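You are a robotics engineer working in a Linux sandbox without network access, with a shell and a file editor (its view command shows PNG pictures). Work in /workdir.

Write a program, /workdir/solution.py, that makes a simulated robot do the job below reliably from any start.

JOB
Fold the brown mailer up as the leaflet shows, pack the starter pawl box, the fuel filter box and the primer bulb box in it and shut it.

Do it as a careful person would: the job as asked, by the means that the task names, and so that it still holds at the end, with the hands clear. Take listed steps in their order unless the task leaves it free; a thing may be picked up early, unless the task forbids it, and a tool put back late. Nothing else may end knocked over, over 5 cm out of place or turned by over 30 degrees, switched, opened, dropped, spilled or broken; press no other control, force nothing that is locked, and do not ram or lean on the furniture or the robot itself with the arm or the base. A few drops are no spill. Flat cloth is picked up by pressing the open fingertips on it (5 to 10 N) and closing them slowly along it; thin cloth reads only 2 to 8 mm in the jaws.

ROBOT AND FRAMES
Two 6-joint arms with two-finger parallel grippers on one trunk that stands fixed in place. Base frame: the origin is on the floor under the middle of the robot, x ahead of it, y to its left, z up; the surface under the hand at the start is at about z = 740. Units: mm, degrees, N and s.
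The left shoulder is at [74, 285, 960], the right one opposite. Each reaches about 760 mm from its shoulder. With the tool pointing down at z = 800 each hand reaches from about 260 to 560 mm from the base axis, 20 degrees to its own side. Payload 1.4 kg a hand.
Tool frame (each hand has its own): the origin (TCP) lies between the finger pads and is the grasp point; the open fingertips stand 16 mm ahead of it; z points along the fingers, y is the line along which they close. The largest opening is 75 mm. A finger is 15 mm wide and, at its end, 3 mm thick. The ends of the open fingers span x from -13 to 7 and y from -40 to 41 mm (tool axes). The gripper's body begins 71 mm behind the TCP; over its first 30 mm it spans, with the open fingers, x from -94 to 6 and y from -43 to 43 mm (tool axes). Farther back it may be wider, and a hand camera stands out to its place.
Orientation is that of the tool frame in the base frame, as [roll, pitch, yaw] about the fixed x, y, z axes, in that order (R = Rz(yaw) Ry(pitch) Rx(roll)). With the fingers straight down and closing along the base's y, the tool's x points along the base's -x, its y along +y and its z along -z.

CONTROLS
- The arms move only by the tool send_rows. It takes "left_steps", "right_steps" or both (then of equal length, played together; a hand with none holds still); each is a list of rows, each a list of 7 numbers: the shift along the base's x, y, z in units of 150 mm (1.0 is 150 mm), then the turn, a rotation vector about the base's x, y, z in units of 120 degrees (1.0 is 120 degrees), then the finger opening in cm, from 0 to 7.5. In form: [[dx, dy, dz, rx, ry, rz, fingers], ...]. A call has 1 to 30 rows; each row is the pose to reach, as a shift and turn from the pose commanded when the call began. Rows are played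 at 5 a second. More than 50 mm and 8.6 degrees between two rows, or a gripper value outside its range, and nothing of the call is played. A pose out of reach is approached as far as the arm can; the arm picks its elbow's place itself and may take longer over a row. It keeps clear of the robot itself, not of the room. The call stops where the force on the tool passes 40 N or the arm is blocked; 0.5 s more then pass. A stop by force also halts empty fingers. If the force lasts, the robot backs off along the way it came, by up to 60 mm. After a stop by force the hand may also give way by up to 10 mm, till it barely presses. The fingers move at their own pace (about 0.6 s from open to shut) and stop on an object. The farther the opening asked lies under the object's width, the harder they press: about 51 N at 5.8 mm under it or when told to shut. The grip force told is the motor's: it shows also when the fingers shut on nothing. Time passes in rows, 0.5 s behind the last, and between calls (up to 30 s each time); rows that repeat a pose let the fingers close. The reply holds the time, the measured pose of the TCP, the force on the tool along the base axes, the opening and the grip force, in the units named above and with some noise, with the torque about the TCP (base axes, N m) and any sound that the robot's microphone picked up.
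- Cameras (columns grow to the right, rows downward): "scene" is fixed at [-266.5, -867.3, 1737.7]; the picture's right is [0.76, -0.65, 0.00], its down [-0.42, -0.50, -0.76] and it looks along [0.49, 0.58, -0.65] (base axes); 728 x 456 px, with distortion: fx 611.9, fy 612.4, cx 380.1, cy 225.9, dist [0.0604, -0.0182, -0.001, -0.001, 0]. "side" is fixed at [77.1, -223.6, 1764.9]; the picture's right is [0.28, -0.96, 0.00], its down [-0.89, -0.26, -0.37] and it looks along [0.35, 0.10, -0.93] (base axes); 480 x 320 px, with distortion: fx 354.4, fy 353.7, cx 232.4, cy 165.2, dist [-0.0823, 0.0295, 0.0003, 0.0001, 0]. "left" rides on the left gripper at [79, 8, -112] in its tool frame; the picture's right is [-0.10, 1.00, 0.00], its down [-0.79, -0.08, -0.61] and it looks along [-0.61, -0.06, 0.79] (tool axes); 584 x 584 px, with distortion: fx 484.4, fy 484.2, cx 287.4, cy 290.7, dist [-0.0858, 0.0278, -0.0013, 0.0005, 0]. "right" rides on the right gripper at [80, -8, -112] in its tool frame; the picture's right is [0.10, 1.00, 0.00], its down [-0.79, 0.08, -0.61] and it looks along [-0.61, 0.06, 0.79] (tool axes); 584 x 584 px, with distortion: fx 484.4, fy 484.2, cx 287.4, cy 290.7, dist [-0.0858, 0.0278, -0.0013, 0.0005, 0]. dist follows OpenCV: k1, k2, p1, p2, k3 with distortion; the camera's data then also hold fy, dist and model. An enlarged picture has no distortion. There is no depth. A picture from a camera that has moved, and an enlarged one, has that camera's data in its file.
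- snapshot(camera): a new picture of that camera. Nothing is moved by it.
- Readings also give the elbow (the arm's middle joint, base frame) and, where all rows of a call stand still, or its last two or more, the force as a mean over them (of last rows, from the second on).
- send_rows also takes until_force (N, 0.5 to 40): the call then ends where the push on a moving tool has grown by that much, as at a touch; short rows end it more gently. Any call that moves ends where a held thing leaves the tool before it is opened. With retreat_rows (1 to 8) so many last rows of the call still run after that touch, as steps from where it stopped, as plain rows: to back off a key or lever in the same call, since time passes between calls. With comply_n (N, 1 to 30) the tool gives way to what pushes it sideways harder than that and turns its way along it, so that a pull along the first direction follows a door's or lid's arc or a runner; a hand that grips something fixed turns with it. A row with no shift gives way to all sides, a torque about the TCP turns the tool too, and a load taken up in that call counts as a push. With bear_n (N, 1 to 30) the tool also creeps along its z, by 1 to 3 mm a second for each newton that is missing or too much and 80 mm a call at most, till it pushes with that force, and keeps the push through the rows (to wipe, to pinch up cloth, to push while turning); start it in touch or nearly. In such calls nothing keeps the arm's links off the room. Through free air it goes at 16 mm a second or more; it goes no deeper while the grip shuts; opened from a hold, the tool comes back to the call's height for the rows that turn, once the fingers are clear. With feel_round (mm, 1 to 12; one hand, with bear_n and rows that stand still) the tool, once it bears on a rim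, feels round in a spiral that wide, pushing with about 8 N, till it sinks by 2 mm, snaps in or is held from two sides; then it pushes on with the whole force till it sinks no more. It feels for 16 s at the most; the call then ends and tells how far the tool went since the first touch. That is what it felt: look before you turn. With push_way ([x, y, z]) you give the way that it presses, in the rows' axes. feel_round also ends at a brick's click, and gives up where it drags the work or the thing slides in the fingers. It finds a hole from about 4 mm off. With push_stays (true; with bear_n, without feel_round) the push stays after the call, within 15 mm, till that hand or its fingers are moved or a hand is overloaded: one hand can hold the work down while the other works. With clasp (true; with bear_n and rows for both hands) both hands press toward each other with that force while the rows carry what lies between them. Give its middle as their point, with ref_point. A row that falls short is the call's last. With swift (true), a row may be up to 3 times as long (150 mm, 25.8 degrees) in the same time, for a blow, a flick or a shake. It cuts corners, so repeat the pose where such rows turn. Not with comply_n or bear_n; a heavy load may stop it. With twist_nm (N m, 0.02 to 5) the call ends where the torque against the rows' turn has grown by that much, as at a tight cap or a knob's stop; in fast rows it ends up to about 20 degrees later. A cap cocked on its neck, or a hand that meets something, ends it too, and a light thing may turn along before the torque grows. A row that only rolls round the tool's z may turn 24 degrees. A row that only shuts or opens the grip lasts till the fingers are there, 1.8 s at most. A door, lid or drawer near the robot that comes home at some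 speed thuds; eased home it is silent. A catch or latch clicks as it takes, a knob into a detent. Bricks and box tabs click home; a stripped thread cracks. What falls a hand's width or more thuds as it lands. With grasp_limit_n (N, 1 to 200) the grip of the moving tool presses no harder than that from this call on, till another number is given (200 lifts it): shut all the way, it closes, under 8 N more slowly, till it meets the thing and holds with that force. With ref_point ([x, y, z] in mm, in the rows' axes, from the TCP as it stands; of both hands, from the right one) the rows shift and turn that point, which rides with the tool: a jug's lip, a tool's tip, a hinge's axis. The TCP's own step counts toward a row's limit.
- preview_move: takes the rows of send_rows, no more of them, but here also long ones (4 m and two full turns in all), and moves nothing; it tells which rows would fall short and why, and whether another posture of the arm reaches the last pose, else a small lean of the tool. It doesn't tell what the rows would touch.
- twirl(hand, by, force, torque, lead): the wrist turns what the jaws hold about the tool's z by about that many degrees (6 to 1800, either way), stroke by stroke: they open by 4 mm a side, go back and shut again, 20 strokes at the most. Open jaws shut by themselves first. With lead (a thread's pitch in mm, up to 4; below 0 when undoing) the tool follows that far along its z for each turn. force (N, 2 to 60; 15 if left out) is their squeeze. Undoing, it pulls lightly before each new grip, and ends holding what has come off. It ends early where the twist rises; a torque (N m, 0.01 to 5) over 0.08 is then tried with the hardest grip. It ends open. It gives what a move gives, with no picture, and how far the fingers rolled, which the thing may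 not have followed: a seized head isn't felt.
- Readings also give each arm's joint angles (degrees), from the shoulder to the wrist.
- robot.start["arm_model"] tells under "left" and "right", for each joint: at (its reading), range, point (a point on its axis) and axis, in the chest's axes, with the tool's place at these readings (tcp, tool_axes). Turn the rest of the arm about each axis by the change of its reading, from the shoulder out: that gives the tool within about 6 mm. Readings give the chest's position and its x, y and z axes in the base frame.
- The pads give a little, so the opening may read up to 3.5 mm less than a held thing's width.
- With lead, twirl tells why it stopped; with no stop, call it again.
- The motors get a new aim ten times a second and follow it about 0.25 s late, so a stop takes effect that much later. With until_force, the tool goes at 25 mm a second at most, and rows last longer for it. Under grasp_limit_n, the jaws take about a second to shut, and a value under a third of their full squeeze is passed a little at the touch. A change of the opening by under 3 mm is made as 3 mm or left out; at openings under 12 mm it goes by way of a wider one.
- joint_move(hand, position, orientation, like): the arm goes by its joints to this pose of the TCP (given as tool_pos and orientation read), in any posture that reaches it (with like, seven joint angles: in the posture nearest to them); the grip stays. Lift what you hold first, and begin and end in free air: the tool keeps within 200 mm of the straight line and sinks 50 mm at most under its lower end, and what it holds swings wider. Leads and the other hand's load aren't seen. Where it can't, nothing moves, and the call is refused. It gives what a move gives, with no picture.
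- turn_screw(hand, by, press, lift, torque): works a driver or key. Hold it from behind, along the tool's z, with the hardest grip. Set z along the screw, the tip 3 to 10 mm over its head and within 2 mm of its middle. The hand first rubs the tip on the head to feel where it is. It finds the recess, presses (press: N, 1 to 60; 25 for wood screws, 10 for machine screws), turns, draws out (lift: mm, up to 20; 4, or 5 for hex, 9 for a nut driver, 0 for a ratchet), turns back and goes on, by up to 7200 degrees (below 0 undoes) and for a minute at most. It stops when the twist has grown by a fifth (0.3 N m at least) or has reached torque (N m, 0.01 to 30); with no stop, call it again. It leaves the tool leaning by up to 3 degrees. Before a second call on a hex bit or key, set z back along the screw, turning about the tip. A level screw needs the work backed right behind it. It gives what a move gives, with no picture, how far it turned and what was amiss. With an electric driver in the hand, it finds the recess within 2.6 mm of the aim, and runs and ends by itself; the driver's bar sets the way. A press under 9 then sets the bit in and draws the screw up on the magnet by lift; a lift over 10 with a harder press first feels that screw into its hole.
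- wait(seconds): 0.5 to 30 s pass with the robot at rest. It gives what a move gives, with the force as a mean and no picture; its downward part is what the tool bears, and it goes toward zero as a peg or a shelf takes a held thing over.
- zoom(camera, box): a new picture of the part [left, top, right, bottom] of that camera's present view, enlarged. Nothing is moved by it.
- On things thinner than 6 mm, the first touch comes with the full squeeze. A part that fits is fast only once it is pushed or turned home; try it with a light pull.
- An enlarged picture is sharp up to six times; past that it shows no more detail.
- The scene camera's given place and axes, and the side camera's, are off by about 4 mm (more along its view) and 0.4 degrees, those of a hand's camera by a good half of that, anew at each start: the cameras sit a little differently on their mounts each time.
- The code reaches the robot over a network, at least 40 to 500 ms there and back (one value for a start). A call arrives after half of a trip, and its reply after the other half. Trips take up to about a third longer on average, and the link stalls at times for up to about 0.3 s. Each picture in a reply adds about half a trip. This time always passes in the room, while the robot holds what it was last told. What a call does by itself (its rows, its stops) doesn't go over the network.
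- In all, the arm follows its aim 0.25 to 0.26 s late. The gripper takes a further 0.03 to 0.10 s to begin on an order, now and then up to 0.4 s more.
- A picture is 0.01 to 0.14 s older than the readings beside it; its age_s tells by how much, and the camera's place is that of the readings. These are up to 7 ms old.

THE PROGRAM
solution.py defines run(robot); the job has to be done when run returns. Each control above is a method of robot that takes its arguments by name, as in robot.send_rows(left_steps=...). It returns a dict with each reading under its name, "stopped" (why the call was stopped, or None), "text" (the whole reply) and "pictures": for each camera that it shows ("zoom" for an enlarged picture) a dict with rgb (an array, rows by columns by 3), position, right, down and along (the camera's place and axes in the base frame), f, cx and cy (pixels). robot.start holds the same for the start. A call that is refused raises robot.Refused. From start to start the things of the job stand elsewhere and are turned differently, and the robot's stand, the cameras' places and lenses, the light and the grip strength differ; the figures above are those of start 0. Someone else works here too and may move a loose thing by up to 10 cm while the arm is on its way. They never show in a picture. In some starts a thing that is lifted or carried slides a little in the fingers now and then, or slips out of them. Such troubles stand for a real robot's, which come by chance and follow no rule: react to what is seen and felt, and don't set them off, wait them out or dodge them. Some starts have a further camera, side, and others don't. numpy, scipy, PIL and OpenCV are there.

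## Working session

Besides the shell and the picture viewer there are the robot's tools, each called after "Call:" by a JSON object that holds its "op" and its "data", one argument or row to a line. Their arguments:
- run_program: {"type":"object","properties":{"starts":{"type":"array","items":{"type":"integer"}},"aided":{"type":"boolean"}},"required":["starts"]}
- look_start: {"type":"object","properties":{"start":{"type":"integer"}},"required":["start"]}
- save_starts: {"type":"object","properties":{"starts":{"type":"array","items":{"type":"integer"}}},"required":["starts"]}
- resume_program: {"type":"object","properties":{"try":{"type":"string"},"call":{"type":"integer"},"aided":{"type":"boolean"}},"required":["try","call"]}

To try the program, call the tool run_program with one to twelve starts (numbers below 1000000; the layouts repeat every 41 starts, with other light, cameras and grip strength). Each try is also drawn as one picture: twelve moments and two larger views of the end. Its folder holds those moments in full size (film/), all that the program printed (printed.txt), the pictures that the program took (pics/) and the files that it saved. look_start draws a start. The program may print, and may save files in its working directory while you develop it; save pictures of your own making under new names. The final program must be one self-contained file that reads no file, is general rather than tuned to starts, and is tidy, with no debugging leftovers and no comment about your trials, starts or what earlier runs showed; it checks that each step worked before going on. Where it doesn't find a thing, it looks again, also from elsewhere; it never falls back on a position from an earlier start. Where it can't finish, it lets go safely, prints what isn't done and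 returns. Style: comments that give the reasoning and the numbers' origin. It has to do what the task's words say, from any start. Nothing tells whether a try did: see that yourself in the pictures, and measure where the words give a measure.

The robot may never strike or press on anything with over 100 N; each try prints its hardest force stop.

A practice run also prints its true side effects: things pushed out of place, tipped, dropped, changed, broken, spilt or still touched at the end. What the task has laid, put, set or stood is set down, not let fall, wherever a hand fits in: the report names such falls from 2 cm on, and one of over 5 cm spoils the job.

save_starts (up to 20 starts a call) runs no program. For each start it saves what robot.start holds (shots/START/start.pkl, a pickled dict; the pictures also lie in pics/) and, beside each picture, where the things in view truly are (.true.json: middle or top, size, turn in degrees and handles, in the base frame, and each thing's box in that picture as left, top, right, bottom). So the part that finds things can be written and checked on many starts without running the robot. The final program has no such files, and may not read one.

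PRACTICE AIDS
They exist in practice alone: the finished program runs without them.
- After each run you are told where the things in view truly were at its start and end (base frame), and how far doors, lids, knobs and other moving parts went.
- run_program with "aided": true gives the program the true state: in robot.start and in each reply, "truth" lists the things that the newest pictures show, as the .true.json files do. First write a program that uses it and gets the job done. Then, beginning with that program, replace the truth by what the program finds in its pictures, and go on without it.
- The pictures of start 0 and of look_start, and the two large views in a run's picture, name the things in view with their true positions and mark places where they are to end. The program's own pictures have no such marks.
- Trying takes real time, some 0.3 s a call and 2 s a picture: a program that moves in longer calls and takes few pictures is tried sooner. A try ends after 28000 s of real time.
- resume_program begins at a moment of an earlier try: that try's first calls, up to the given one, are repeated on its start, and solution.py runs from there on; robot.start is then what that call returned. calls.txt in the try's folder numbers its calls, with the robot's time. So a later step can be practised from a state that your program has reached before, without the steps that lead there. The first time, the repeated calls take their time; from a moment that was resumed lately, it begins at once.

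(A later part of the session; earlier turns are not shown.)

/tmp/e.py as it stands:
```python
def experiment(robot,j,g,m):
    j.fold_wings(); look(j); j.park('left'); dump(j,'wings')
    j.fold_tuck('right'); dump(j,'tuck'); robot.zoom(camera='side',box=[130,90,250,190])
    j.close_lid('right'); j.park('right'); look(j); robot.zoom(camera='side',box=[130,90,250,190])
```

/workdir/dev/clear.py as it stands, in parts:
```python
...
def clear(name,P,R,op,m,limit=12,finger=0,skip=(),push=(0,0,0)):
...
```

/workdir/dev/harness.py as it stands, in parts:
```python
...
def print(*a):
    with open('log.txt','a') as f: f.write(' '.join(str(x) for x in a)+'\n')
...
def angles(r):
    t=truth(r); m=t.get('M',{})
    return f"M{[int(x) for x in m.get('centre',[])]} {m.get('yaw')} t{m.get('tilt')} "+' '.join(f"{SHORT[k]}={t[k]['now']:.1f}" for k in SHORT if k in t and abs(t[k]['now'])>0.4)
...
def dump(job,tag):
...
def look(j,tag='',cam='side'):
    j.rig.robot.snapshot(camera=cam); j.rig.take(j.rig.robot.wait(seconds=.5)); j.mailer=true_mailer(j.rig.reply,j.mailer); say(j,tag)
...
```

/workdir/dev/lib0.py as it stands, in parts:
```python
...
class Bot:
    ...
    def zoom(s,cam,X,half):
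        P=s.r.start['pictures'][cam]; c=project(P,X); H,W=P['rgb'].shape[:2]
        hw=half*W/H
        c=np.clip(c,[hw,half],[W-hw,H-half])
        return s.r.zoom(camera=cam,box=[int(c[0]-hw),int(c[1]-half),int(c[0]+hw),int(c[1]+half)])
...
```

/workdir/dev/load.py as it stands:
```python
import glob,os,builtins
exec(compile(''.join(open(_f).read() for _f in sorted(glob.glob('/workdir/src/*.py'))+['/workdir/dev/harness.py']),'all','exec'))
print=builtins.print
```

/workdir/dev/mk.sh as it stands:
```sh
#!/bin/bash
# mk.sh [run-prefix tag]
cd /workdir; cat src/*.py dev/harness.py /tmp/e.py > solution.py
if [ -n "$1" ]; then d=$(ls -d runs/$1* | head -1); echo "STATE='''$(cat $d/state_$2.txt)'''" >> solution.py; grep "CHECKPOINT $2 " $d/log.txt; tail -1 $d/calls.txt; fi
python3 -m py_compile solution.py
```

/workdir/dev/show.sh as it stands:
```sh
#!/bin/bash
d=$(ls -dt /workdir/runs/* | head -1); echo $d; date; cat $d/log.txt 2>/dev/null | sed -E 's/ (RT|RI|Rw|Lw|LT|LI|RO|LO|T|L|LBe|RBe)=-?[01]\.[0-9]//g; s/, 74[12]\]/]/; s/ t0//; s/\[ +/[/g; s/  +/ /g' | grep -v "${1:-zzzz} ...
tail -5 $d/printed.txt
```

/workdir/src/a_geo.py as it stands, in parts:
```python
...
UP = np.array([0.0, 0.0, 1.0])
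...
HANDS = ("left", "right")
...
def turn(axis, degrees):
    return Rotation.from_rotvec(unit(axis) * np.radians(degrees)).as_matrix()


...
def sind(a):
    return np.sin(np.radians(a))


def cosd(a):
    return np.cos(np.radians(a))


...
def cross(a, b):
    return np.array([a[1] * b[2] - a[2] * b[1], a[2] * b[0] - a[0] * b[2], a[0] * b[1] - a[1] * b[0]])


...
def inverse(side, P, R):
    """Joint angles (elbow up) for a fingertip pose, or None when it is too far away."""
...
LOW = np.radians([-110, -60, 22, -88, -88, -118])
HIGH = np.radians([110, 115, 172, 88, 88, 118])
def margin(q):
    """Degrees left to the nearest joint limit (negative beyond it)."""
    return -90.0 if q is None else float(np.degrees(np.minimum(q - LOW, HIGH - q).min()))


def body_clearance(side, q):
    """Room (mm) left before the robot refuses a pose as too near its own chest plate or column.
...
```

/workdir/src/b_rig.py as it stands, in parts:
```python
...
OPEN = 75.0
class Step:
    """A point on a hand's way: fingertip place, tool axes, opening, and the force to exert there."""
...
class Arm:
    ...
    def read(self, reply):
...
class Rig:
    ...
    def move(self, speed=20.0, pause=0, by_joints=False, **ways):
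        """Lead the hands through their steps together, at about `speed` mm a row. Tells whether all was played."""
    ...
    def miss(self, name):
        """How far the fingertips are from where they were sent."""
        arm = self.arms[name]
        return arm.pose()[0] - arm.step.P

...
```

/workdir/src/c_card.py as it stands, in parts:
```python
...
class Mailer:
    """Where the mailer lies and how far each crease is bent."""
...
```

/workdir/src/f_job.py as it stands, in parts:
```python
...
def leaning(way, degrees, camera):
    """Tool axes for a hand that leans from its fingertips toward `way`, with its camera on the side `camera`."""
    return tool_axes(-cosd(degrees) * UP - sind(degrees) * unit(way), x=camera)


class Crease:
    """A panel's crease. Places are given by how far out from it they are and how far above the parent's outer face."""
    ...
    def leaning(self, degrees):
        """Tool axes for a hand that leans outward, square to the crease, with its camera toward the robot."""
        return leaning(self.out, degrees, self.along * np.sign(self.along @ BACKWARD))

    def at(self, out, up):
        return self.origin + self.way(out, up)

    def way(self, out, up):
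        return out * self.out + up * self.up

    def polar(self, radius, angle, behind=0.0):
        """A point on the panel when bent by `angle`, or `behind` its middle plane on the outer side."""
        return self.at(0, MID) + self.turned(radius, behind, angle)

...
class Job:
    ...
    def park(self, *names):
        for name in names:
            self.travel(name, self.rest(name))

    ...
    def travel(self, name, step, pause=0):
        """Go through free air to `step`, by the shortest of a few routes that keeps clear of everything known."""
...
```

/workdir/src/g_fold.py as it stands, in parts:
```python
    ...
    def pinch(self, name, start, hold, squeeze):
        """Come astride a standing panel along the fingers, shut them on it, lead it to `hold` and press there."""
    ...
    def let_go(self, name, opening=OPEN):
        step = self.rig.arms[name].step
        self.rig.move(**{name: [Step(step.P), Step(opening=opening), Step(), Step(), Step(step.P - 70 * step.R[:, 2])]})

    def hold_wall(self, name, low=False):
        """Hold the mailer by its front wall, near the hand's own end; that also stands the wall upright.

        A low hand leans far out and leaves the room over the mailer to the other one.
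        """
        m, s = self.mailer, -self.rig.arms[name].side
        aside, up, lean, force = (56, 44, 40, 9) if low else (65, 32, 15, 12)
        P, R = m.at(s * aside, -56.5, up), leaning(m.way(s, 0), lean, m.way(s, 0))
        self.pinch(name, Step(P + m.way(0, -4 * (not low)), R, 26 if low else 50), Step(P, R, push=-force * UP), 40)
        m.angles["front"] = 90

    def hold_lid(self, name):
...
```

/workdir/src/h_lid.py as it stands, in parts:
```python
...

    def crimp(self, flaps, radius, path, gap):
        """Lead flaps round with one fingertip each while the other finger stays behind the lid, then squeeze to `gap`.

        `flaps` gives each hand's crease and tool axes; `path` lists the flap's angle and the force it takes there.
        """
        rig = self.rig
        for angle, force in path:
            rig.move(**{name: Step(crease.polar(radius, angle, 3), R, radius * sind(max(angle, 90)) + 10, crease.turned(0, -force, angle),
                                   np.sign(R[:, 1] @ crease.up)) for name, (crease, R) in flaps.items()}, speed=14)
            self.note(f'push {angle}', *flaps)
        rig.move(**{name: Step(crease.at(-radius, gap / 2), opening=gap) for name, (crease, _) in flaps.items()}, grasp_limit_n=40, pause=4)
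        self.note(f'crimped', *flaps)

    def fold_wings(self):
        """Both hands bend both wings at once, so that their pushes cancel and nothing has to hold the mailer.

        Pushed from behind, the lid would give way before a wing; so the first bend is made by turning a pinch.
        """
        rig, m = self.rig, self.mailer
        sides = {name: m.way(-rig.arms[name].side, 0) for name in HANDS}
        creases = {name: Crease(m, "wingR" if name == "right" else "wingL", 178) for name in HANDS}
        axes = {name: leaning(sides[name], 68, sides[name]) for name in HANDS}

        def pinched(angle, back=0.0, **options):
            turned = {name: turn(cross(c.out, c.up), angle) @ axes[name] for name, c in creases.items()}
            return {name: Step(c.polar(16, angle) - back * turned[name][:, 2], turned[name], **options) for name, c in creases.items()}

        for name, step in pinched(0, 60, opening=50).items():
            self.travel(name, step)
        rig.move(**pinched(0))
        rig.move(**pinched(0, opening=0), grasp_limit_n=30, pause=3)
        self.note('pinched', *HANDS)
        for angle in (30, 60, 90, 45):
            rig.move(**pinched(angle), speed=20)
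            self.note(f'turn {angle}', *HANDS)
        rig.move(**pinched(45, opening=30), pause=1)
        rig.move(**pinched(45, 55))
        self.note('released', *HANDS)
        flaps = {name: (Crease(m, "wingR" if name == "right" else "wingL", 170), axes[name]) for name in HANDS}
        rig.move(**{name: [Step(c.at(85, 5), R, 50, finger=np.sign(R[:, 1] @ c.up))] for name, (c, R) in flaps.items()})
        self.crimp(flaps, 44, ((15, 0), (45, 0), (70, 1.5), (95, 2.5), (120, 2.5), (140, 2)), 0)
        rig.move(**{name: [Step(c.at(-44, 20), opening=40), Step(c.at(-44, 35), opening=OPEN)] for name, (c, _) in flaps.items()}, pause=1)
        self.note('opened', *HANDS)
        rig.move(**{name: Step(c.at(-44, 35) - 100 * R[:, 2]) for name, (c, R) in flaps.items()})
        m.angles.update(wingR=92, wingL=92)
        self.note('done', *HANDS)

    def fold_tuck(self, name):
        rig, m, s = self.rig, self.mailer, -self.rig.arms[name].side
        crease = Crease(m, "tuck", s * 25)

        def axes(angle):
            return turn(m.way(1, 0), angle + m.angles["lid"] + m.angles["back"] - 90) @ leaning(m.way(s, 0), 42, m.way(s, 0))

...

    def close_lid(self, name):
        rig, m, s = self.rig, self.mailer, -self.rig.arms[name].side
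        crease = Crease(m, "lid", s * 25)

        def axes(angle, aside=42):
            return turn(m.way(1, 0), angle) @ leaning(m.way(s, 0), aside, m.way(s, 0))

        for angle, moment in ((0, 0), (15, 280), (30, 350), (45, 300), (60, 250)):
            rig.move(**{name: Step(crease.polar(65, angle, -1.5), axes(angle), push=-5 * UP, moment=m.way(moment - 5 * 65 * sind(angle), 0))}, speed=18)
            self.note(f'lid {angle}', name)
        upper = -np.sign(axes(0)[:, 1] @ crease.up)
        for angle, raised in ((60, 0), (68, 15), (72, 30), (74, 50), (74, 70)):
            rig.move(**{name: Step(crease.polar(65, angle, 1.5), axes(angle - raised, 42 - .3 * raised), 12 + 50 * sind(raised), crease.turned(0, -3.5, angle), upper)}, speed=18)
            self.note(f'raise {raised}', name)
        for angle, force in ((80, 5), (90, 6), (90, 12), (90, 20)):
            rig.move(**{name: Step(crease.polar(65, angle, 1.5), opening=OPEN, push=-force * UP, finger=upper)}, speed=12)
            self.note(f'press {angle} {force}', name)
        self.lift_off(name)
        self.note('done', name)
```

```bash
cd /workdir && sed -i 's/| grep -v "${1:-zzzz}"/| grep -v "${1:-zzzz}" | sed -E "s\/ (${2:-zz})=[0-9.]+\/\/g"/' dev/show.sh; dev/show.sh travel 'RO|RT|RI|LO|LT|LI|RFe|LFe|RBe|LBe'
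```

```text
/workdir/runs/071_start2
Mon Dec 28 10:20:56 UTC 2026
pinched l [-103. 60.7 121. ] miss [0. -0.4 -1.9] F[-0. -0. 0.] o2 r [103. 60. 121.5] miss [-0. -1. -1.3] F[-0.3 0.4 -0.1] o2 M[398, 4] -90.0 F=90.2 B=89.4
turn 30 l [-100.6 51. 121.5] miss [0.3 -2. -1.9] F[1.7 1.8 -1.6] o2 r [100.8 50.1 122. ] miss [-0. -3. -1.4] F[-1.8 1.9 -1.7] o2 M[396, 4] -90.0 F=90.2 B=89.5 Rw=29.2 Lw=29.0
turn 60 l [-95.5 45. 120.6] miss [-0.5 -2.2 -3.1] F[0.4 1.5 -0.8] o2 r [94.3 45.3 121.8] miss [-0.7 -1.9 -1.9] F[0.9 -0.6 0.6] o2 M[397, 4] -89.0 F=90.2 B=89.6 L=-2.0 Rw=60.5 Lw=59.3
turn 90 l [-86.3 45.6 123.3] miss [0.7 0.6 -0.6] F[-0.9 -3. 2. ] o2 r [85.6 46.4 124.1] miss [-1.4 1.3 0.2] F[1.2 -4.4 2.8] o2 M[402, 3, 743] -89.0 t1 F=90.2 B=89.6 L=-2.8 Rw=91.2 Lw=89.4
turn 45 l [-98.7 47.6 121.9] miss [-0.4 -2.2 -1.7] F[0.8 1.4 -1.2] o2 r [98.8 49.3 122.8] miss [0.5 -0.4 -0.8] F[-0.8 1.3 -1.4] o2 M[399, 3, 743] -89.0 t1 F=90.2 B=89.7 Rw=47.0 Lw=44.3
released l [-132.8 15. 147.7] miss [0.6 0.9 1.2] F[-0.2 -0.2 0. ] o30 r [132.6 14.9 147.5] miss [-0.8 0.7 1. ] F[1.1 -1.3 0.9] o30 M[399, 3] -89.0 F=90.2 B=89.7 Rw=45.5 Lw=44.2
push 15 l [-130.2 77.8 113.9] miss [0.1 -1.2 -1.6] F[-0. -0. 0.] o54 r [131.5 79.8 112.7] miss [1.2 0.8 -2.8] F[-0.6 0.2 -0.4] o54 M[399, 3] -89.0 F=90.2 B=89.7 Rw=45.5 Lw=44.2
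push 45 l [-121.2 58.8 115.2] miss [-0.9 0.2 -1.5] F[0.3 0. -0.2] o54 r [121.5 58.8 114.4] miss [1.3 0.2 -2.4] F[-0.9 0.4 -0.6] o54 M[398, 3] -89.0 F=90.2 B=89.8 Rw=47.6 Lw=45.2
push 70 l [-102.5 45.3 117. ] miss [2.4 -2. -0.5] F[0.5 0. -0.3] o54 r [102.4 45.3 116.4] miss [-2.5 -2. -1.1] F[-0.7 -0. -0.4] o54 M[375, 3] -89.0 F=90.2 B=90.9 Rw=57.3 Lw=55.0
push 95 l [-88.2 45.8 116.9] miss [-2. 2.4 -0.8] F[3.1 -0.1 -1.1] o54 r [87.1 45.4 118.5] miss [0.9 1.9 0.7] F[-3.7 0.7 -1.9] o54 M[357, 3] -90.0 F=90.2 B=91.2 Rw=45.5 Lw=44.5
push 120 l [-64.4 50.7 122.1] miss [3.2 5.6 4.6] F[0.8 0.2 -0.3] o49 r [63.5 51.4 121.3] miss [-4.1 6.4 3.8] F[-0.5 0. -0.3] o49 M[354, 2] -90.0 F=90.2 B=91.2 Rw=45.4 Lw=44.3
push 140 l [-52.7 59.3 121.4] miss [2.5 10.1 4.5] F[0. 0. 0.] o39 r [53.9 56.5 121.5] miss [-1.3 7.3 4.6] F[-0.9 0.6 -0.6] o39 M[353, 1] -90.0 F=90.2 B=91.1 Rw=45.4 Lw=44.3
crimped l [-43.5 65.4 115.2] miss [-0.5 3.4 0.4] F[0.4 0. -0.3] o0 r [42.8 63.7 115.2] miss [-0.2 1.6 0.4] F[0. -0. 0.] o0 M[353, 1] -90.0 F=90.2 B=91.1 Rw=45.4 Lw=44.3
opened l [-43.9 27.1 115.8] miss [-0.9 0. -1.2] F[0.3 0. -0.1] o75 r [43.4 26.7 114.4] miss [0.4 -0.4 -2.7] F[0.1 -0. 0.1] o75 M[313, 1] -90.0 F=90.2 B=91.2 L=2.3 Rw=45.3 Lw=44.2
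done l [-136.4 25.9 153.5] miss [-0.7 -1.2 -1. ] F[-0. -0. 0.] o75 r [135.8 26.4 152.8] miss [0.1 -0.7 -1.8] F[0.7 -0.4 0.9] o75 M[312, 0] -91.0 F=90.2 B=91.2 Rw=45.3 Lw=44.2
 M[312, 0] -91.0 F=90.2 B=91.2 Rw=45.3 Lw=44.2
CHECKPOINT wings clock 807.3 calls 24
pinched r [24.4 53.6 194.7] miss [-0.6 -0.7 -3.5] F[0. 0. 0.] o2 M[312, 0] -91.0 F=90.2 B=91.2 Rw=45.3 Lw=44.2
turn 0 r [24. 54.5 195.8] miss [-1. 0.3 -2.4] F[0.2 -0. -5.3] o2 M[312, 0] -91.0 F=90.2 B=91.2 Rw=45.3 Lw=44.2
turn 15 r [25.3 45.8 193.9] miss [0.3 -2.2 -3.4] F[-0.3 3.1 -5.3] o2 M[311, 0] -91.0 F=90.2 B=90.9 T=12.5 Rw=45.3 Lw=44.2
turn 30 r [25.7 39.5 191.9] miss [0.7 -2.7 -2.9] F[0.8 2.6 -3.3] o2 M[311, 0] -91.0 F=90.2 B=90.5 L=2.5 T=26.4 Rw=45.3 Lw=44.2
turn 50 r [24.2 35. 188.5] miss [-0.8 -0.9 -1. ] F[2.8 -1.2 -1.9] o2 M[311, -1] -91.0 F=90.2 B=90.3 L=2.6 T=47.2 Rw=45.3 Lw=44.2
turn 75 r [22.8 30.5 180.1] miss [-2.2 -0.7 -0.1] F[2. -1.2 -4.4] o2 M[312, -1] -91.0 F=90.2 B=90.2 L=2.6 T=72.9 Rw=45.3 Lw=44.2
released r [64.1 10.7 229.1] miss [-1.1 0.7 2.7] F[-0.8 0.8 -1. ] o36 M[311, 0] -91.0 F=90.2 B=90.2 T=35.5 Rw=45.3 Lw=44.2
push 15 r [25.8 72.2 217.2] miss [0.8 -0.5 -0.4] F[-0.5 0.3 -0.2] o54 M[311, 0] -91.0 F=90.2 B=90.2 T=35.5 Rw=45.3 Lw=44.2
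push 45 r [26.5 49.3 205.8] miss [1.5 -2.9 -1.6] F[-0.6 0.1 -1.1] o54 M[307, 0] -92.0 F=90.2 B=90.6 L=3.7 T=36.6 Rw=45.3 Lw=44.2
push 65 r [29.4 34.7 188.6] miss [4.4 -8. -6.9] F[-1. 0.1 -2.6] o54 M[307, 0] -92.0 F=90.2 B=91.2 L=13.0 T=40.8 Rw=45.3 Lw=44.2
push 85 r [31.2 37.1 174.6] miss [6.2 -0.7 -6.3] F[-1.2 -0.1 -2.9] o54 M[296, -3] -97.0 F=90.2 B=91.2 L=14.0 T=35.6 Rw=45.1 Lw=44.2
push 105 r [27.2 34. 172.7] miss [2.2 -3.5 7.1] F[-3.4 2.7 -8.5] o54 M[298, 1] -97.0 F=90.2 B=91.2 L=17.0 T=35.5 Rw=44.9 Lw=44.2
push 125 r [20.3 53.7 158.9] miss [-4.7 13.9 7.6] F[-1.5 1.6 -4.9] o46 M[306, 11] -98.0 F=90.2 B=91.2 L=10.5 T=35.2 Rw=44.4 Lw=44.1
push 145 r [26.7 53.4 140. ] miss [1.7 8.8 0.2] F[-0.2 -0. -0.2] o35 M[299, 11] -101.0 F=90.2 B=91.2 L=6.0 T=35.1 Rw=44.4 Lw=44.1
crimped r [23.4 58.6 129.8] miss [-1.6 2.3 -0.4] F[0.4 -0.2 0.8] o0 M[299, 11] -101.0 F=90.2 B=91.2 L=3.5 T=35.1 Rw=44.4 Lw=44.1
CHECKPOINT tuck clock 839.3 calls 42
lid 0 r [36.2 41.3 116.2] miss [11.2 -11. -13.3] F[-0.1 0. -0.3] o0 M[299, 11] -101.0 F=90.2 B=91.2 L=3.5 T=35.1 Rw=44.4 Lw=44.1
lid 15 r [39.1 28.2 110.6] miss [14.1 -7.4 -16. ] F[-1.5 0.9 -3. ] o0 M[296, 12] -103.0 F=90.2 B=91.2 L=16.6 T=38.4 Rw=44.4 Lw=44.1
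lid 30 r [31.8 26.2 121.5] miss [6.8 6. 2.1] F[0.6 -1.1 -1.4] o0 M[294, 13] -103.0 F=90.2 B=91.2 L=24.8 T=48.3 Rw=43.2 Lw=43.3
lid 45 r [14.8 29.9 147.8] miss [-10.2 22.7 39.3] F[2. -4.4 -5.3] o0 M[289, 26] -104.0 F=90.2 B=91.3 L=25.9 T=67.0 Rw=40.6 Lw=40.7
NEAR BODY right 0.6058787342034435
**options)
 ~~~~~~~~~^^^^^^^^^^^^^^^^^^^^^^^^^^^^^^^^^^^^^^^^^^^^^^^^^^^^^^^^^^^^^^^^^^^
 File "solution.py", line 366, in play
 self.lost_track(HANDS if self.reply["stopped"] else fine)
 ~~~~~~~~~~~~~~~^^^^^^^^^^^^^^^^^^^^^^^^^^^^^^^^^^^^^^^^^^
 File "solution.py", line 1349, in _lost
 raise Trouble('STOP '+str(self.reply['stopped'])+str([l for l in self.reply['text'].split('\n') if 'reach' in l]))
<run_path>.Trouble: STOP None["right hand out of reach, approached as far as the arm can: row 3 (row 3: the arm would meet the robot's body; short by 6.0 mm and 6.0 degrees)"]

clock: 847.0
left_tool_pos: [246.1, 434.2, 957.3]
left_orientation: [-177.2, 11.3, -163.5]
left_ft_force: [0.5, 0.5, 0.1]
left_wrist_torque: [0.0, -0.04, 0.0]
left_opening: 75.0
left_grip_force: 0.1
left_joint angles: [-36.8, -9.0, 0.0, 117.1, 62.3, 83.5, -20.0]
left_elbow: [42.9, 286.9, 1221.0]
right_tool_pos: [320.0, -25.1, 909.1]
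right_orientation: [-103.1, 27.4, -53.9]
right_ft_force: [2.7, -6
```

```bash
cd /workdir && python3 - <<'E'
s=open('src/h_lid.py').read()
a=s.index('    def fold_wings('); b=s.index('    def close_lid(')
s=s[:a]+'''    def fold_wings(self):
        """Both hands bend both wings at once, so that their pushes cancel and nothing has to hold the mailer.

        Pushed from behind, the lid would give way before a wing; so the first bend is made by turning a pinch.
        """
        rig, m = self.rig, self.mailer
        sides = {name: m.way(-rig.arms[name].side, 0) for name in HANDS}
        creases = {name: Crease(m, "wingR" if name == "right" else "wingL", 182) for name in HANDS}
        axes = {name: leaning(sides[name], 68, sides[name]) for name in HANDS}

        def pinched(angle, back=0.0, **options):
            turned = {name: turn(cross(c.out, c.up), angle) @ axes[name] for name, c in creases.items()}
            return {name: Step(c.polar(30, angle) - back * turned[name][:, 2], turned[name], **options) for name, c in creases.items()}

        def pushed(angle, hand, force, radius=30):
            return {name: Step(c.polar(radius, angle, 1.5), turn(cross(c.out, c.up), hand) @ axes[name], 24, -force * c.out, -np.sign(axes[name][:, 1] @ c.up))
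                    for name, c in creases.items()}

        for name, step in pinched(0, 50, opening=50).items():
            self.travel(name, step)
        rig.move(**pinched(0))
        rig.move(**pinched(0, opening=0), grasp_limit_n=35, pause=3)
        self.note('pinched', *HANDS)
        for angle in (40, 80):
            rig.move(**pinched(angle), speed=20)
            self.note(f'turn {angle}', *HANDS)
        for angle, hand, force in ((80, 76, 3), (100, 70, 3.5), (115, 70, 4), (128, 70, 4.5), (100, 70, 1.5), (68, 60, 0)):
            rig.move(**pushed(angle, hand, force), speed=12, pause=angle == 80)
            self.note(f'pad {angle}', *HANDS)
        rig.move(**{name: [pushed(55, 55, 0, 50)[name], pushed(55, 45, 0, 75)[name]] for name in HANDS})
        self.note('released', *HANDS)
        flaps = {name: (Crease(m, "wingR" if name == "right" else "wingL", 176), axes[name]) for name in HANDS}
        rig.move(**{name: [Step(c.at(48, 42), R, 56, finger=np.sign(R[:, 1] @ c.up))] for name, (c, R) in flaps.items()})
        self.crimp(flaps, 44, ((65, 0), (85, 1), (105, 2), (125, 2.5), (142, 2)), 20)
        for gap in (12, 0):
            rig.move(**{name: Step(c.at(-44, 35), opening=OPEN) for name, (c, _) in flaps.items()}, pause=1)
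            self.note('opened', *HANDS)
            break
        rig.move(**{name: Step(c.at(-44, 35) - 100 * R[:, 2]) for name, (c, R) in flaps.items()})
        m.angles.update(wingR=92, wingL=92)
        self.note('done', *HANDS)

    def fold_tuck(self, name):
        rig, m, s = self.rig, self.mailer, -self.rig.arms[name].side
        crease = Crease(m, "tuck", s * 25)

        def axes(angle):
            return turn(m.way(1, 0), angle + m.angles["lid"] + m.angles["back"] - 90) @ leaning(m.way(s, 0), 42, m.way(s, 0))

        self.travel(name, Step(crease.polar(30, 0) - 55 * axes(0)[:, 2], axes(0), 50))
        rig.move(**{name: Step(crease.polar(30, 0))})
        rig.move(**{name: Step(opening=0)}, grasp_limit_n=50, pause=3)
        self.note('pinched', name)
        for angle, back in ((0, 0), (15, 2), (30, 2.5), (50, 2), (75, 1.7)):
            rig.move(**{name: Step(crease.polar(30, angle), axes(angle), push=m.way(0, back, -6), moment=m.way(back * 110, 0))}, speed=18)
            self.note(f'turn {angle}', name)
        front = np.sign(axes(0)[:, 1] @ crease.up)
        for angle, hand, force in ((75, 70, 6), (95, 60, 6), (110, 55, 6.5), (125, 55, 7), (100, 55, 3), (65, 50, 0)):
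            rig.move(**{name: Step(crease.polar(30, angle, 5), axes(hand), 30, -force * UP, -front)}, speed=12, pause=angle == 75)
            self.note(f'pad {angle}', name)
        rig.move(**{name: [Step(crease.polar(55, 55, 5), axes(50), finger=-front), Step(crease.polar(85, 55, 5), axes(35), finger=-front)]})
        m.angles["tuck"] = 68
        self.note('released', name)
        rig.move(**{name: Step(crease.at(48, 44), axes(0), 56, finger=front)})
        self.crimp({name: (crease, axes(0))}, 44, ((60, 0), (80, 1), (100, 2.5), (120, 3.5), (142, 3)), 0)

'''+s[b:]
open('src/h_lid.py','w').write(s)
E
dev/mk.sh 070 packed;python3 dev/dry.py 070
```

```text
CHECKPOINT packed clock 755.7 calls 60
448 869.8 s zoom
travel left 0.0 1 [124.4  40.9]
travel right 0.0 1 [122.4  41.6]
 M[396, 4, 742] -90.0 t0 RO=89.6 RT=86.5 RI=92.9 LO=89.6 LT=94.9 LI=85.4 LFe=89.5 LBe=89.5 Rw=1.0
travel left 0.0 1 [  7.8 124.4]
CHECKPOINT wings clock 802.1000000000003 calls 26
travel right -0.6 1 [ 8.1 36.7]
CHECKPOINT tuck clock 834.1000000000004 calls 48
travel right 0.0 2 [  2.7 122.4]
 M[396, 4, 742] -90.0 t0 RO=89.6 RT=86.5 RI=92.9 LO=89.6 LT=94.9 LI=85.4 LFe=89.5 LBe=89.5 Rw=1.0

calls 68 time 107
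```

Call:
{"op": "resume_program", "data": {
  "try": "070_start2",
  "call": 385,
  "aided": true
}}

```text
start 2: the program ran to its end; ended at 808 s after 26 calls; force stops 0; side effects: none; picture: runs/072_start2/film.png
truly, at the start (base frame, mm): brown mailer middle [376.0, -56.0, 741.0], turned 164.0 degrees; starter pawl box middle [261.0, 216.0, 751.0], turned 105.0 degrees; brown mailer inside top [375.0, -60.0, 743.0], turned 164.0 degrees; fuel filter box middle [390.0, 234.0, 752.0], turned -103.0 degrees; primer bulb box middle [212.0, -384.0, 750.0], turned -133.0 degrees; brown mailer right front ear middle [285.0, 60.0, 741.0], turned to -0.0 degrees (shut 90.0, open 0.0); brown mailer back wall middle [352.0, -141.0, 741.0], turned to -0.0 degrees (shut 90.0, open 0.0); brown mailer lid middle [328.0, -224.0, 741.0], turned to -0.0 degrees (shut 90.0, open 0.0); brown mailer right back ear middle [237.0, -106.0, 741.0], turned to 0.0 degrees (shut 90.0, open 0.0); brown mailer right lid wing middle [222.0, -194.0, 741.0], turned to 0.0 degrees (shut 90.0, open 0.0); brown mailer front wall middle [400.0, 28.0, 741.0], turned to 0.0 degrees (shut 90.0, open 0.0); brown mailer right outer wall middle [251.0, -20.0, 741.0], turned to -0.0 degrees (shut 90.0, open 0.0); brown mailer tuck flap middle [305.0, -303.0, 741.0], turned to -0.0 degrees (shut 90.0, open 0.0); brown mailer right wall top middle [217.0, -11.0, 741.0], turned to 0.0 degrees (shut 90.0, open 0.0); brown mailer right inner wall middle [185.0, -1.0, 741.0], turned to 0.0 degrees (shut 90.0, open 0.0); brown mailer left lid wing middle [434.0, -255.0, 741.0], turned to 0.0 degrees (shut 90.0, open 0.0)
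truly, at the end (base frame, mm): brown mailer middle [428.0, -68.0, 741.0], turned -67.0 degrees; starter pawl box middle [426.0, -62.0, 754.0], turned 21.0 degrees; brown mailer inside top [432.0, -67.0, 743.0], turned -67.0 degrees; fuel filter box middle [410.0, -18.0, 755.0], turned -158.0 degrees; primer bulb box middle [451.0, -112.0, 753.0], turned -159.0 degrees; brown mailer right lid wing middle [508.0, -146.0, 861.0], turned to 45.6 degrees (shut 90.0, open 0.0); brown mailer right wall top middle [465.0, -156.0, 805.0], turned to 86.5 degrees (shut 90.0, open 0.0); brown mailer tuck flap middle [487.0, -43.0, 942.0], turned to -1.0 degrees (shut 90.0, open 0.0); brown mailer lid middle [483.0, -45.0, 859.0], turned to -2.8 degrees (shut 90.0, open 0.0); brown mailer right inner wall middle [464.0, -152.0, 774.0], turned to 92.9 degrees (shut 90.0, open 0.0); brown mailer right outer wall middle [467.0, -159.0, 773.0], turned to 89.6 degrees (shut 90.0, open 0.0); brown mailer front wall middle [376.0, -90.0, 773.0], turned to 90.2 degrees (shut 90.0, open 0.0); brown mailer back wall middle [480.0, -46.0, 773.0], turned to 90.0 degrees (shut 90.0, open 0.0); brown mailer left lid wing middle [427.0, 41.0, 861.0], turned to 51.3 degrees (shut 90.0, open 0.0); brown mailer left wall top middle [391.0, 20.0, 804.0], turned to 93.7 degrees (shut 90.0, open 0.0); brown mailer left inner wall middle [393.0, 16.0, 773.0], turned to 85.6 degrees (shut 90.0, open 0.0)
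truly, parts that move: brown mailer right front ear turns from 90 (shut) to 0 (open) degrees: -0 at the start, -0 to -0 on the way, -0 at the end; brown mailer back wall turns from 90 (shut) to 0 (open) degrees: -0 at the start, -0 to 90 on the way, 90 at the end; brown mailer lid turns from 90 (shut) to 0 (open) degrees: -0 at the start, -3.8 to -0 on the way, -2.8 at the end; brown mailer right back ear turns from 90 (shut) to 0 (open) degrees: 0 at the start, 0 to 0 on the way, 0 at the end; brown mailer right lid wing turns from 90 (shut) to 0 (open) degrees: 0 at the start, 0 to 115.5 on the way, 45.6 at the end; brown mailer front wall turns from 90 (shut) to 0 (open) degrees: 0 at the start, 0 to 90.2 on the way, 90.2 at the end; brown mailer right outer wall turns from 90 (shut) to 0 (open) degrees: -0 at the start, -0 to 89.6 on the way, 89.6 at the end; brown mailer tuck flap turns from 90 (shut) to 0 (open) degrees: -0 at the start, -1 to -0 on the way, -1 at the end
```

```bash
cd /workdir && dev/show.sh travel 'RO|RT|RI|LO|LT|LI|RFe|LFe|RBe|LBe|F' | cut -c1-230 | head -70
```

```text
/workdir/runs/072_start2
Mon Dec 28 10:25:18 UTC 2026
pinched l [-117.2 60.3 124.2] miss [-0.2 -1. -2.7] F[-0. -0. 0.] o2 r [117.7 60. 123.5] miss [0.7 -1.3 -3.3] F[0. -0. 0.] o2 M[397, 4] -90.0 B=89.4
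turn 40 l [-110. 40. 127.5] miss [0. -2.1 -0.6] F[2.4 2.8 -2.5] o2 r [110.4 39.6 126.8] miss [0.4 -2.5 -1.3] F[-2.3 2.9 -2.6] o2 M[399, 4, 743] -90.0 t1 B=89.5 L=-2.6 Rw=40.4 Lw=39.2
turn 80 l [-91.8 32.4 128.5] miss [0.4 0.6 -0.3] F[-1.7 -4.6 3.1] o2 r [90.8 32.4 128.2] miss [-1.4 0.6 -0.6] F[1.3 -3.1 1.8] o2 M[403, 3, 744] -89.0 t2 B=89.5 L=-3.8 Rw=81.6 Lw=79.7
pad 80 l [-79.4 27.8 127.7] miss [2.7 -1.3 -0.5] F[1.3 -2.6 2. ] o25 r [77.7 28.5 127.4] miss [-4.3 -0.6 -0.7] F[-1.6 -1.5 1. ] o24 M[397, 2] -89.0 B=89.6 L=-3.4 Rw=87.8 Lw=81.6
pad 100 l [-67.3 25.7 127.4] miss [4.7 -1.8 -0.8] F[2.7 1.5 -0.8] o25 r [65.6 25.7 126.9] miss [-6.4 -1.7 -1.4] F[-2.6 1.7 -0.8] o24 M[397, 0] -89.0 B=89.6 L=-2.7 Rw=115.5 Lw=102.0
pad 115 l [-50.4 25.4 131.2] miss [14.1 -4. 3. ] F[0.5 -0.8 0.7] o24 r [46.5 26.3 134.7] miss [-17.9 -3.1 6.6] F[-1.5 1.5 -0.8] o24 M[407, -35] -86.0 B=89.9 Rw=64.5 Lw=73.1
pad 128 l [-37.1 29.4 136.5] miss [21.3 -3.2 8.5] F[0.5 -0.2 0.1] o24 r [35.1 26.7 136.1] miss [-23.4 -5.9 8.1] F[-0.7 1. -0.6] o24 M[406, -51] -87.0 B=90.0 Rw=59.9 Lw=64.0
pad 100 l [-60.5 27.2 134. ] miss [11.5 -0.2 5.7] F[-0.2 -0.4 0.3] o24 r [58. 26.1 133.7] miss [-14. -1.4 5.4] F[0.1 0.2 -0.1] o24 M[406, -51] -87.0 B=90.0 Rw=59.9 Lw=51.3
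pad 68 l [-89.3 27.5 128.1] miss [-0.1 -0.6 -0.1] F[-0. -0. 0.] o24 r [90.1 27.5 126.2] miss [0.8 -0.5 -2. ] F[0.4 -0.8 0.6] o24 M[406, -51] -86.0 B=90.0 Rw=59.9 Lw=41.6
released l [-122. -7.2 131.6] miss [0.8 0.4 1.1] F[-0.2 -0.2 0.1] o24 r [122.3 -7.6 131.3] miss [-0.5 0. 0.7] F[0. 0. -0.2] o24 M[406, -51] -86.0 B=90.0 Rw=59.9 Lw=41.6
push 65 l [-108.7 49.6 121.6] miss [-0.4 0.2 -1.8] F[0.2 0.3 -0.1] o54 r [109.4 48.8 120.5] miss [1.1 -0.6 -2.8] F[-0.7 0.1 -0.6] o53 M[431, -56] -71.0 B=89.6 L=-3.6 Rw=44.5 Lw=41.6
push 85 l [-91.9 43. 123. ] miss [1.9 -1.5 -0.7] F[0.2 0. -0.1] o54 r [91.1 42. 123.3] miss [-2.7 -2.5 -0.4] F[-0. 0.1 0.1] o53 M[431, -56] -71.0 B=89.6 L=-3.6 Rw=45.4 Lw=41.6
push 105 l [-74.5 45.1 125.6] miss [4. 1.1 2. ] F[0.6 0.2 -0.2] o54 r [73.7 43.7 126.3] miss [-4.8 -0.3 2.6] F[-0.5 0.3 -0.4] o53 M[431, -56] -71.0 B=89.6 L=-3.6 Rw=45.4 Lw=41.6
push 125 l [-61.6 50.4 126.3] miss [2.6 4.1 3. ] F[1. 0.4 -0.8] o47 r [60.1 51.9 128.7] miss [-4.1 5.7 5.4] F[-0.5 0.2 -0.7] o47 M[431, -56] -71.0 B=89.6 L=-3.1 Rw=45.4 Lw=49.4
push 142 l [-54. 59. 126.1] miss [0.1 9. 3.4] F[0.6 0.2 -0.2] o37 r [52.5 58.5 126.4] miss [-1.6 8.4 3.6] F[0. 0. 0.] o37 M[431, -57] -71.0 B=89.6 L=-2.4 Rw=45.5 Lw=52.5
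crimped l [-44.8 54.6 122.5] miss [-1.8 2.2 1. ] F[0.8 0.1 -0.4] o20 r [43.3 51.8 120.5] miss [0.3 -0.6 -0.9] F[-0.4 0.3 -0.1] o20 M[428, -62] -70.0 B=89.9 Rw=45.5 Lw=52.4
opened l [-43.2 27.5 121. ] miss [-0.2 0.1 -2. ] F[-0.1 -0. 0.1] o74 r [43.6 26.4 120.5] miss [0.6 -1.1 -2.6] F[-0.4 0.2 -0.2] o75 M[428, -68] -67.0 B=90.0 L=-2.8 Rw=45.6 Lw=51.3
done l [-136.3 26.8 159.8] miss [-0.6 -0.6 -0.7] F[0. 0. 0.] o74 r [135.9 27.7 161. ] miss [0.2 0.2 0.5] F[-0. -0. 0.] o75 M[428, -68] -67.0 B=90.0 L=-2.8 Rw=45.6 Lw=51.3
 M[428, -68] -67.0 B=90.0 L=-2.8 Rw=45.6 Lw=51.3
CHECKPOINT wings clock 808.1 calls 26
lar(30, 0) - 55 * axes(0)[:, 2], axes(0), 50))
 ~~~~~~~~~~~^^^^^^^^^^^^^^^^^^^^^^^^^^^^^^^^^^^^^^^^^^^^^^^^^^^^^^^^^^^^^^^^^^^
 first, last = (self.rig.solve(name, end.P, end.R) for end in ends)
 ^^^^^^^^^^^
 File "solution.py", line 791, in <genexpr>
 first, last = (self.rig.solve(name, end.P, end.R) for end in ends)
 ~~~~~~~~~~~~~~^^^^^^^^^^^^^^^^^^^^
 File "solution.py", line 333, in solve
 raise Trouble(f"the {name} hand cannot reach {np.round(P)}")
<run_path>.Trouble: the right hand cannot reach [512. -99. 985.]

clock: 808.1
left_tool_pos: [249.1, 435.6, 958.6]
left_orientation: [-177.2, 11.7, -163.5]
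left_ft_force: [2.0, 0.7, 0.5]
left_wrist_torque: [-0.01, -0.06, -0.04]
left_opening: 74.5
left_grip_force: 0.0
left_joint angles: [-36.8, -8.8, 0.0, 116.6, 62.1, 83.3, -20.0]
left_elbow: [44.0, 288.0, 1221.2]
right_tool_pos: [421.6, -146.0, 904.0]
right_orientation: [-176.6, 66.7, -86.7]
right_ft_force: [-2
```

```bash
cd /workdir && cat > /tmp/c.py <<'E'
exec(open('/workdir/dev/clear.py').read())
A=dict(front=90,back=89,lid=-2,outerR=90,topR=90,innerR=90,outerL=90,topL=90,innerL=90,frontearR=90,frontearL=90,backearR=90,backearL=90,wingR=90,wingL=90,tuck=0)
for X,Y,yaw in ((400,0,-90),(430,0,-90)):
 for lid in(-2,-20,-35):
  s=1; print(X,Y,yaw,lid)
  for aside in(0,20,42):
    out=[]
    for H in(80,90,100,110):
        m=Mailer(X,Y,yaw,A|{'lid':lid,'tuck':H-lid}); c=Crease(m,'tuck',s*25)
        R=turn(m.way(1,0),H)@leaning(m.way(s,0),aside,m.way(s,0)); q=inverse(-1,c.polar(26,H-lid),R)
        out.append('-' if q is None else f"m{margin(q):.0f}(J{np.minimum(q-LOW,HIGH-q).argmin()+1}) b{body_clearance(-1,q):.0f}")
    print('  ',aside,out)
E
python3 /tmp/c.py
```

```text
400 0 -90 -2
   0 ['m31(J5) b80', 'm6(J4) b32', 'm-20(J4) b10', 'm-38(J4) b23']
   20 ['m20(J4) b67', 'm-4(J4) b25', 'm-24(J4) b1', 'm-38(J4) b9']
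   42 ['m9(J4) b66', 'm-11(J4) b32', 'm-27(J4) b13', 'm-39(J4) b17']
400 0 -90 -20
   0 ['m35(J5) b91', 'm8(J4) b52', 'm-15(J4) b38', 'm-32(J4) b52']
   20 ['m21(J4) b79', 'm-1(J4) b43', 'm-20(J4) b28', 'm-33(J4) b38']
   42 ['m11(J4) b81', 'm-7(J4) b53', 'm-22(J4) b40', 'm-33(J4) b47']
400 0 -90 -35
   0 ['m35(J4) b98', 'm9(J4) b66', 'm-13(J4) b60', 'm-28(J4) b75']
   20 ['m20(J4) b86', 'm-1(J4) b57', 'm-18(J4) b50', 'm-30(J4) b62']
   42 ['m11(J4) b91', 'm-6(J4) b68', 'm-20(J4) b62', 'm-30(J4) b71']
430 0 -90 -2
   0 ['m35(J5) b95', 'm9(J4) b53', 'm-15(J4) b36', 'm-32(J4) b48']
   20 ['m22(J4) b82', 'm-0(J4) b45', 'm-19(J4) b27', 'm-33(J4) b35']
   42 ['m13(J4) b84', 'm-6(J4) b54', 'm-22(J4) b39', 'm-33(J4) b44']
430 0 -90 -20
   0 ['m37(J4) b110', 'm12(J4) b75', 'm-10(J4) b65', 'm-26(J4) b78']
   20 ['m23(J4) b98', 'm3(J4) b66', 'm-15(J4) b55', 'm-28(J4) b65']
   42 ['m15(J4) b102', 'm-2(J4) b77', 'm-17(J4) b68', 'm-28(J4) b75']
430 0 -90 -35
   0 ['m36(J4) b119', 'm13(J4) b91', 'm-8(J4) b87', 'm-22(J4) b102']
   20 ['m23(J4) b108', 'm4(J4) b82', 'm-13(J4) b77', 'm-25(J4) b89']
   42 ['m15(J4) b115', 'm-1(J4) b94', 'm-14(J4) b90', 'm-25(J4) b99']
```

```bash
cd /workdir && python3 - <<'E'
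s=open('src/h_lid.py').read()
a=s.index('    def crimp('); b=s.index('    def close_lid(')
s=s[:a]+'''    def crimp(self, name, crease, R, path, gap):
        """Lead a flap round with one fingertip while the other finger stays behind the lid, then squeeze to `gap`.

        `path` lists the flap's angle and the force it takes there.
        """
        rig, radius = self.rig, 44
        for angle, force in path:
            rig.move(**{name: Step(crease.polar(radius, angle, 3), R, radius * sind(max(angle, 90)) + 11, crease.turned(0, -force, angle),
                                   np.sign(R[:, 1] @ crease.up))}, speed=14)
            self.note(f'push {angle}', name)
        rig.move(**{name: Step(crease.at(-radius, gap / 2), opening=gap)}, grasp_limit_n=45, pause=4)
        self.note(f'crimped', name)

    def fold_wing(self, name):
        """Pushed from behind, the lid would give way before the wing; so the first bend is made by turning a pinch."""
        rig, m, s = self.rig, self.mailer, -self.rig.arms[name].side
        wing = "wing" + ("R" if name == "right" else "L")
        crease, R = Crease(m, wing, 178), leaning(m.way(s, 0), 68, m.way(s, 0))

        def pinched(angle, radius=16, **options):
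            return Step(crease.polar(radius, angle), turn(cross(crease.out, crease.up), angle) @ R, **options)

        self.travel(name, pinched(0, 70, opening=50))
        rig.move(**{name: pinched(0)})
        rig.move(**{name: Step(opening=0)}, grasp_limit_n=30, pause=3)
        self.note('pinched', name)
        for angle in (35, 70, 100, 75, 50):
            rig.move(**{name: pinched(angle)}, speed=20)
            self.note(f'turn {angle}', name)
        rig.move(**{name: [Step(opening=30), Step(), pinched(50, 72)]})
        self.note('released', name)
        crease = Crease(m, wing, 174)
        rig.move(**{name: Step(crease.at(72, 22), R, 55, finger=np.sign(R[:, 1] @ crease.up))})
        self.crimp(name, crease, R, ((30, 0), (55, 1), (80, 2), (105, 2), (125, 2), (142, 1.5)), 20)
        rig.move(**{name: Step(crease.at(-44, 33), opening=OPEN)}, pause=1)
        self.note('opened', name)
        rig.move(**{name: Step(crease.at(-44, 33) - 100 * R[:, 2])})
        m.angles[wing] = 90
        self.note('done', name)

    def fold_tuck(self, name):
        rig, m, s = self.rig, self.mailer, -self.rig.arms[name].side
        crease = Crease(m, "tuck", s * 25)

        def axes(angle):
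            return turn(m.way(1, 0), angle + m.angles["lid"] + m.angles["back"] - 90) @ leaning(m.way(s, 0), 42, m.way(s, 0))

        self.travel(name, Step(crease.polar(30, 0) - 55 * axes(0)[:, 2], axes(0), 50))
        rig.move(**{name: Step(crease.polar(30, 0))})
        rig.move(**{name: Step(opening=0)}, grasp_limit_n=50, pause=3)
        self.note('pinched', name)
        for angle, back in ((15, 2), (30, 2.5), (50, 2), (78, 1.7)):
            rig.move(**{name: Step(crease.polar(30, angle), axes(angle), push=m.way(0, back), moment=m.way(back * 110, 0))}, speed=18)
            self.note(f'turn {angle}', name)
        front = np.sign(axes(0)[:, 1] @ crease.up)
        for angle, hand, force in ((78, 70, 4.5), (95, 60, 5), (110, 55, 5), (125, 55, 5), (100, 55, 2), (65, 50, 0)):
            rig.move(**{name: Step(crease.polar(30, angle, 5), axes(hand), 30, crease.turned(0, -force, angle), -front)}, speed=12, pause=angle == 78)
            self.note(f'pad {angle}', name)
        rig.move(**{name: [Step(crease.polar(55, 55, 5), axes(50), finger=-front), Step(crease.polar(85, 55, 5), axes(35), finger=-front)]})
        m.angles["tuck"] = 68
        self.note('released', name)
        rig.move(**{name: Step(crease.at(48, 44), axes(0), 56, finger=front)})
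        self.crimp(name, crease, axes(0), ((60, 0), (80, 1), (100, 2.5), (120, 3.5), (142, 3)), 0)

'''+s[b:]
open('src/h_lid.py','w').write(s)
s=open('src/g_fold.py').read()
s=s.replace('''Step(P + m.way(0, -4 * (not low)), R, 26 if low else 50), Step(P, R, push=-force * UP), 40)
        m.angles["front"] = 90
''','''Step(P + m.way(0, -up * cosd(m.angles["front"])), R, 30 if low else 50), Step(P, R, push=-force * UP), 50)
        m.angles["front"] = 90
        m.x, m.y = m.at(0, self.rig.miss(name) @ m.way(0, 1))[:2]
''').replace("(65, 32, 15, 12)","(65, 32, 15, 15)")
open('src/g_fold.py','w').write(s)
E
cat > /tmp/e.py <<'E'
def experiment(robot,j,g,m):
    j.hold_wall('left'); j.fold_wing('right'); j.let_go('left',40); j.hold_wall('right',True); print(m.x,m.y); j.fold_wing('left'); dump(j,'wings')
    j.fold_tuck('left'); j.let_go('right',30); j.park('right'); dump(j,'tuck'); robot.zoom(camera='side',box=[130,90,250,190])
    j.close_lid('left'); j.park('left'); look(j); robot.zoom(camera='side',box=[130,90,250,190])
E
dev/mk.sh 070 packed;python3 dev/dry.py 070
```

```text
CHECKPOINT packed clock 755.7 calls 60
448 869.8 s zoom
travel left 0.0 1 [124.4  26.1]
travel right 0.0 1 [122.4  38. ]
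travel right 0.0 2 [47.1  9.7]
338.26683137876836 3.999999999999987
travel left 0.0 3 [ 7.9 28.1]
CHECKPOINT wings clock 841.7000000000002 calls 48
travel left 0.0 1 [47.1 36.7]
travel right 0.0 1 [ -2.5 122.4]
CHECKPOINT tuck clock 879.7000000000004 calls 71
travel left 0.0 2 [  2.5 124.4]
 M[396, 4, 742] -90.0 t0 RO=89.6 RT=86.5 RI=92.9 LO=89.6 LT=94.9 LI=85.4 LFe=89.5 LBe=89.5 Rw=1.0

calls 91 time 153
```

Call:
{"op": "resume_program", "data": {
  "try": "070_start2",
  "call": 385,
  "aided": true
}}

```text
start 2: the program ran to its end; ended at 928 s after 91 calls; force stops 0; side effects: none; picture: runs/073_start2/film.png
truly, at the start (base frame, mm): brown mailer middle [376.0, -56.0, 741.0], turned 164.0 degrees; starter pawl box middle [261.0, 216.0, 751.0], turned 105.0 degrees; brown mailer inside top [375.0, -60.0, 743.0], turned 164.0 degrees; fuel filter box middle [390.0, 234.0, 752.0], turned -103.0 degrees; primer bulb box middle [212.0, -384.0, 750.0], turned -133.0 degrees; brown mailer right front ear middle [285.0, 60.0, 741.0], turned to -0.0 degrees (shut 90.0, open 0.0); brown mailer back wall middle [352.0, -141.0, 741.0], turned to -0.0 degrees (shut 90.0, open 0.0); brown mailer lid middle [328.0, -224.0, 741.0], turned to -0.0 degrees (shut 90.0, open 0.0); brown mailer right back ear middle [237.0, -106.0, 741.0], turned to 0.0 degrees (shut 90.0, open 0.0); brown mailer right lid wing middle [222.0, -194.0, 741.0], turned to 0.0 degrees (shut 90.0, open 0.0); brown mailer front wall middle [400.0, 28.0, 741.0], turned to 0.0 degrees (shut 90.0, open 0.0); brown mailer right outer wall middle [251.0, -20.0, 741.0], turned to -0.0 degrees (shut 90.0, open 0.0); brown mailer tuck flap middle [305.0, -303.0, 741.0],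 turned to -0.0 degrees (shut 90.0, open 0.0); brown mailer right wall top middle [217.0, -11.0, 741.0], turned to 0.0 degrees (shut 90.0, open 0.0); brown mailer right inner wall middle [185.0, -1.0, 741.0], turned to 0.0 degrees (shut 90.0, open 0.0); brown mailer left lid wing middle [434.0, -255.0, 741.0], turned to 0.0 degrees (shut 90.0, open 0.0)
truly, at the end (base frame, mm): brown mailer middle [418.0, 23.0, 741.0], turned -72.0 degrees; starter pawl box middle [411.0, 24.0, 754.0], turned 23.0 degrees; fuel filter box middle [397.0, 72.0, 755.0], turned -159.0 degrees; primer bulb box middle [442.0, -27.0, 753.0], turned -155.0 degrees; brown mailer left wall top middle [388.0, 113.0, 804.0], turned to 93.8 degrees (shut 90.0, open 0.0); brown mailer left lid wing middle [387.0, 105.0, 817.0], turned to 88.2 degrees (shut 90.0, open 0.0); brown mailer left outer wall middle [387.0, 116.0, 773.0], turned to 89.6 degrees (shut 90.0, open 0.0); brown mailer left inner wall middle [389.0, 109.0, 773.0], turned to 85.5 degrees (shut 90.0, open 0.0); brown mailer right lid wing middle [443.0, -62.0, 817.0], turned to 88.2 degrees (shut 90.0, open 0.0); brown mailer right wall top middle [448.0, -68.0, 805.0], turned to 86.2 degrees (shut 90.0, open 0.0); brown mailer tuck flap middle [369.0, 6.0, 889.0], turned to -18.2 degrees (shut 90.0, open 0.0)
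truly, parts that move: brown mailer right front ear turns from 90 (shut) to 0 (open) degrees: -0 at the start, -0 to -0 on the way, -0 at the end; brown mailer back wall turns from 90 (shut) to 0 (open) degrees: -0 at the start, -0 to 91.2 on the way, 91.1 at the end; brown mailer lid turns from 90 (shut) to 0 (open) degrees: -0 at the start, -5.7 to 88.8 on the way, 54.3 at the end; brown mailer right back ear turns from 90 (shut) to 0 (open) degrees: 0 at the start, 0 to 0 on the way, 0 at the end; brown mailer right lid wing turns from 90 (shut) to 0 (open) degrees: 0 at the start, 0 to 157.4 on the way, 88.2 at the end; brown mailer front wall turns from 90 (shut) to 0 (open) degrees: 0 at the start, 0 to 90.8 on the way, 89.4 at the end; brown mailer right outer wall turns from 90 (shut) to 0 (open) degrees: -0 at the start, -0 to 89.6 on the way, 89.6 at the end; brown mailer tuck flap turns from 90 (shut) to 0 (open) degrees: -0 at the start, -53.5 to 74.5 on the way, -18.2 at the end
```

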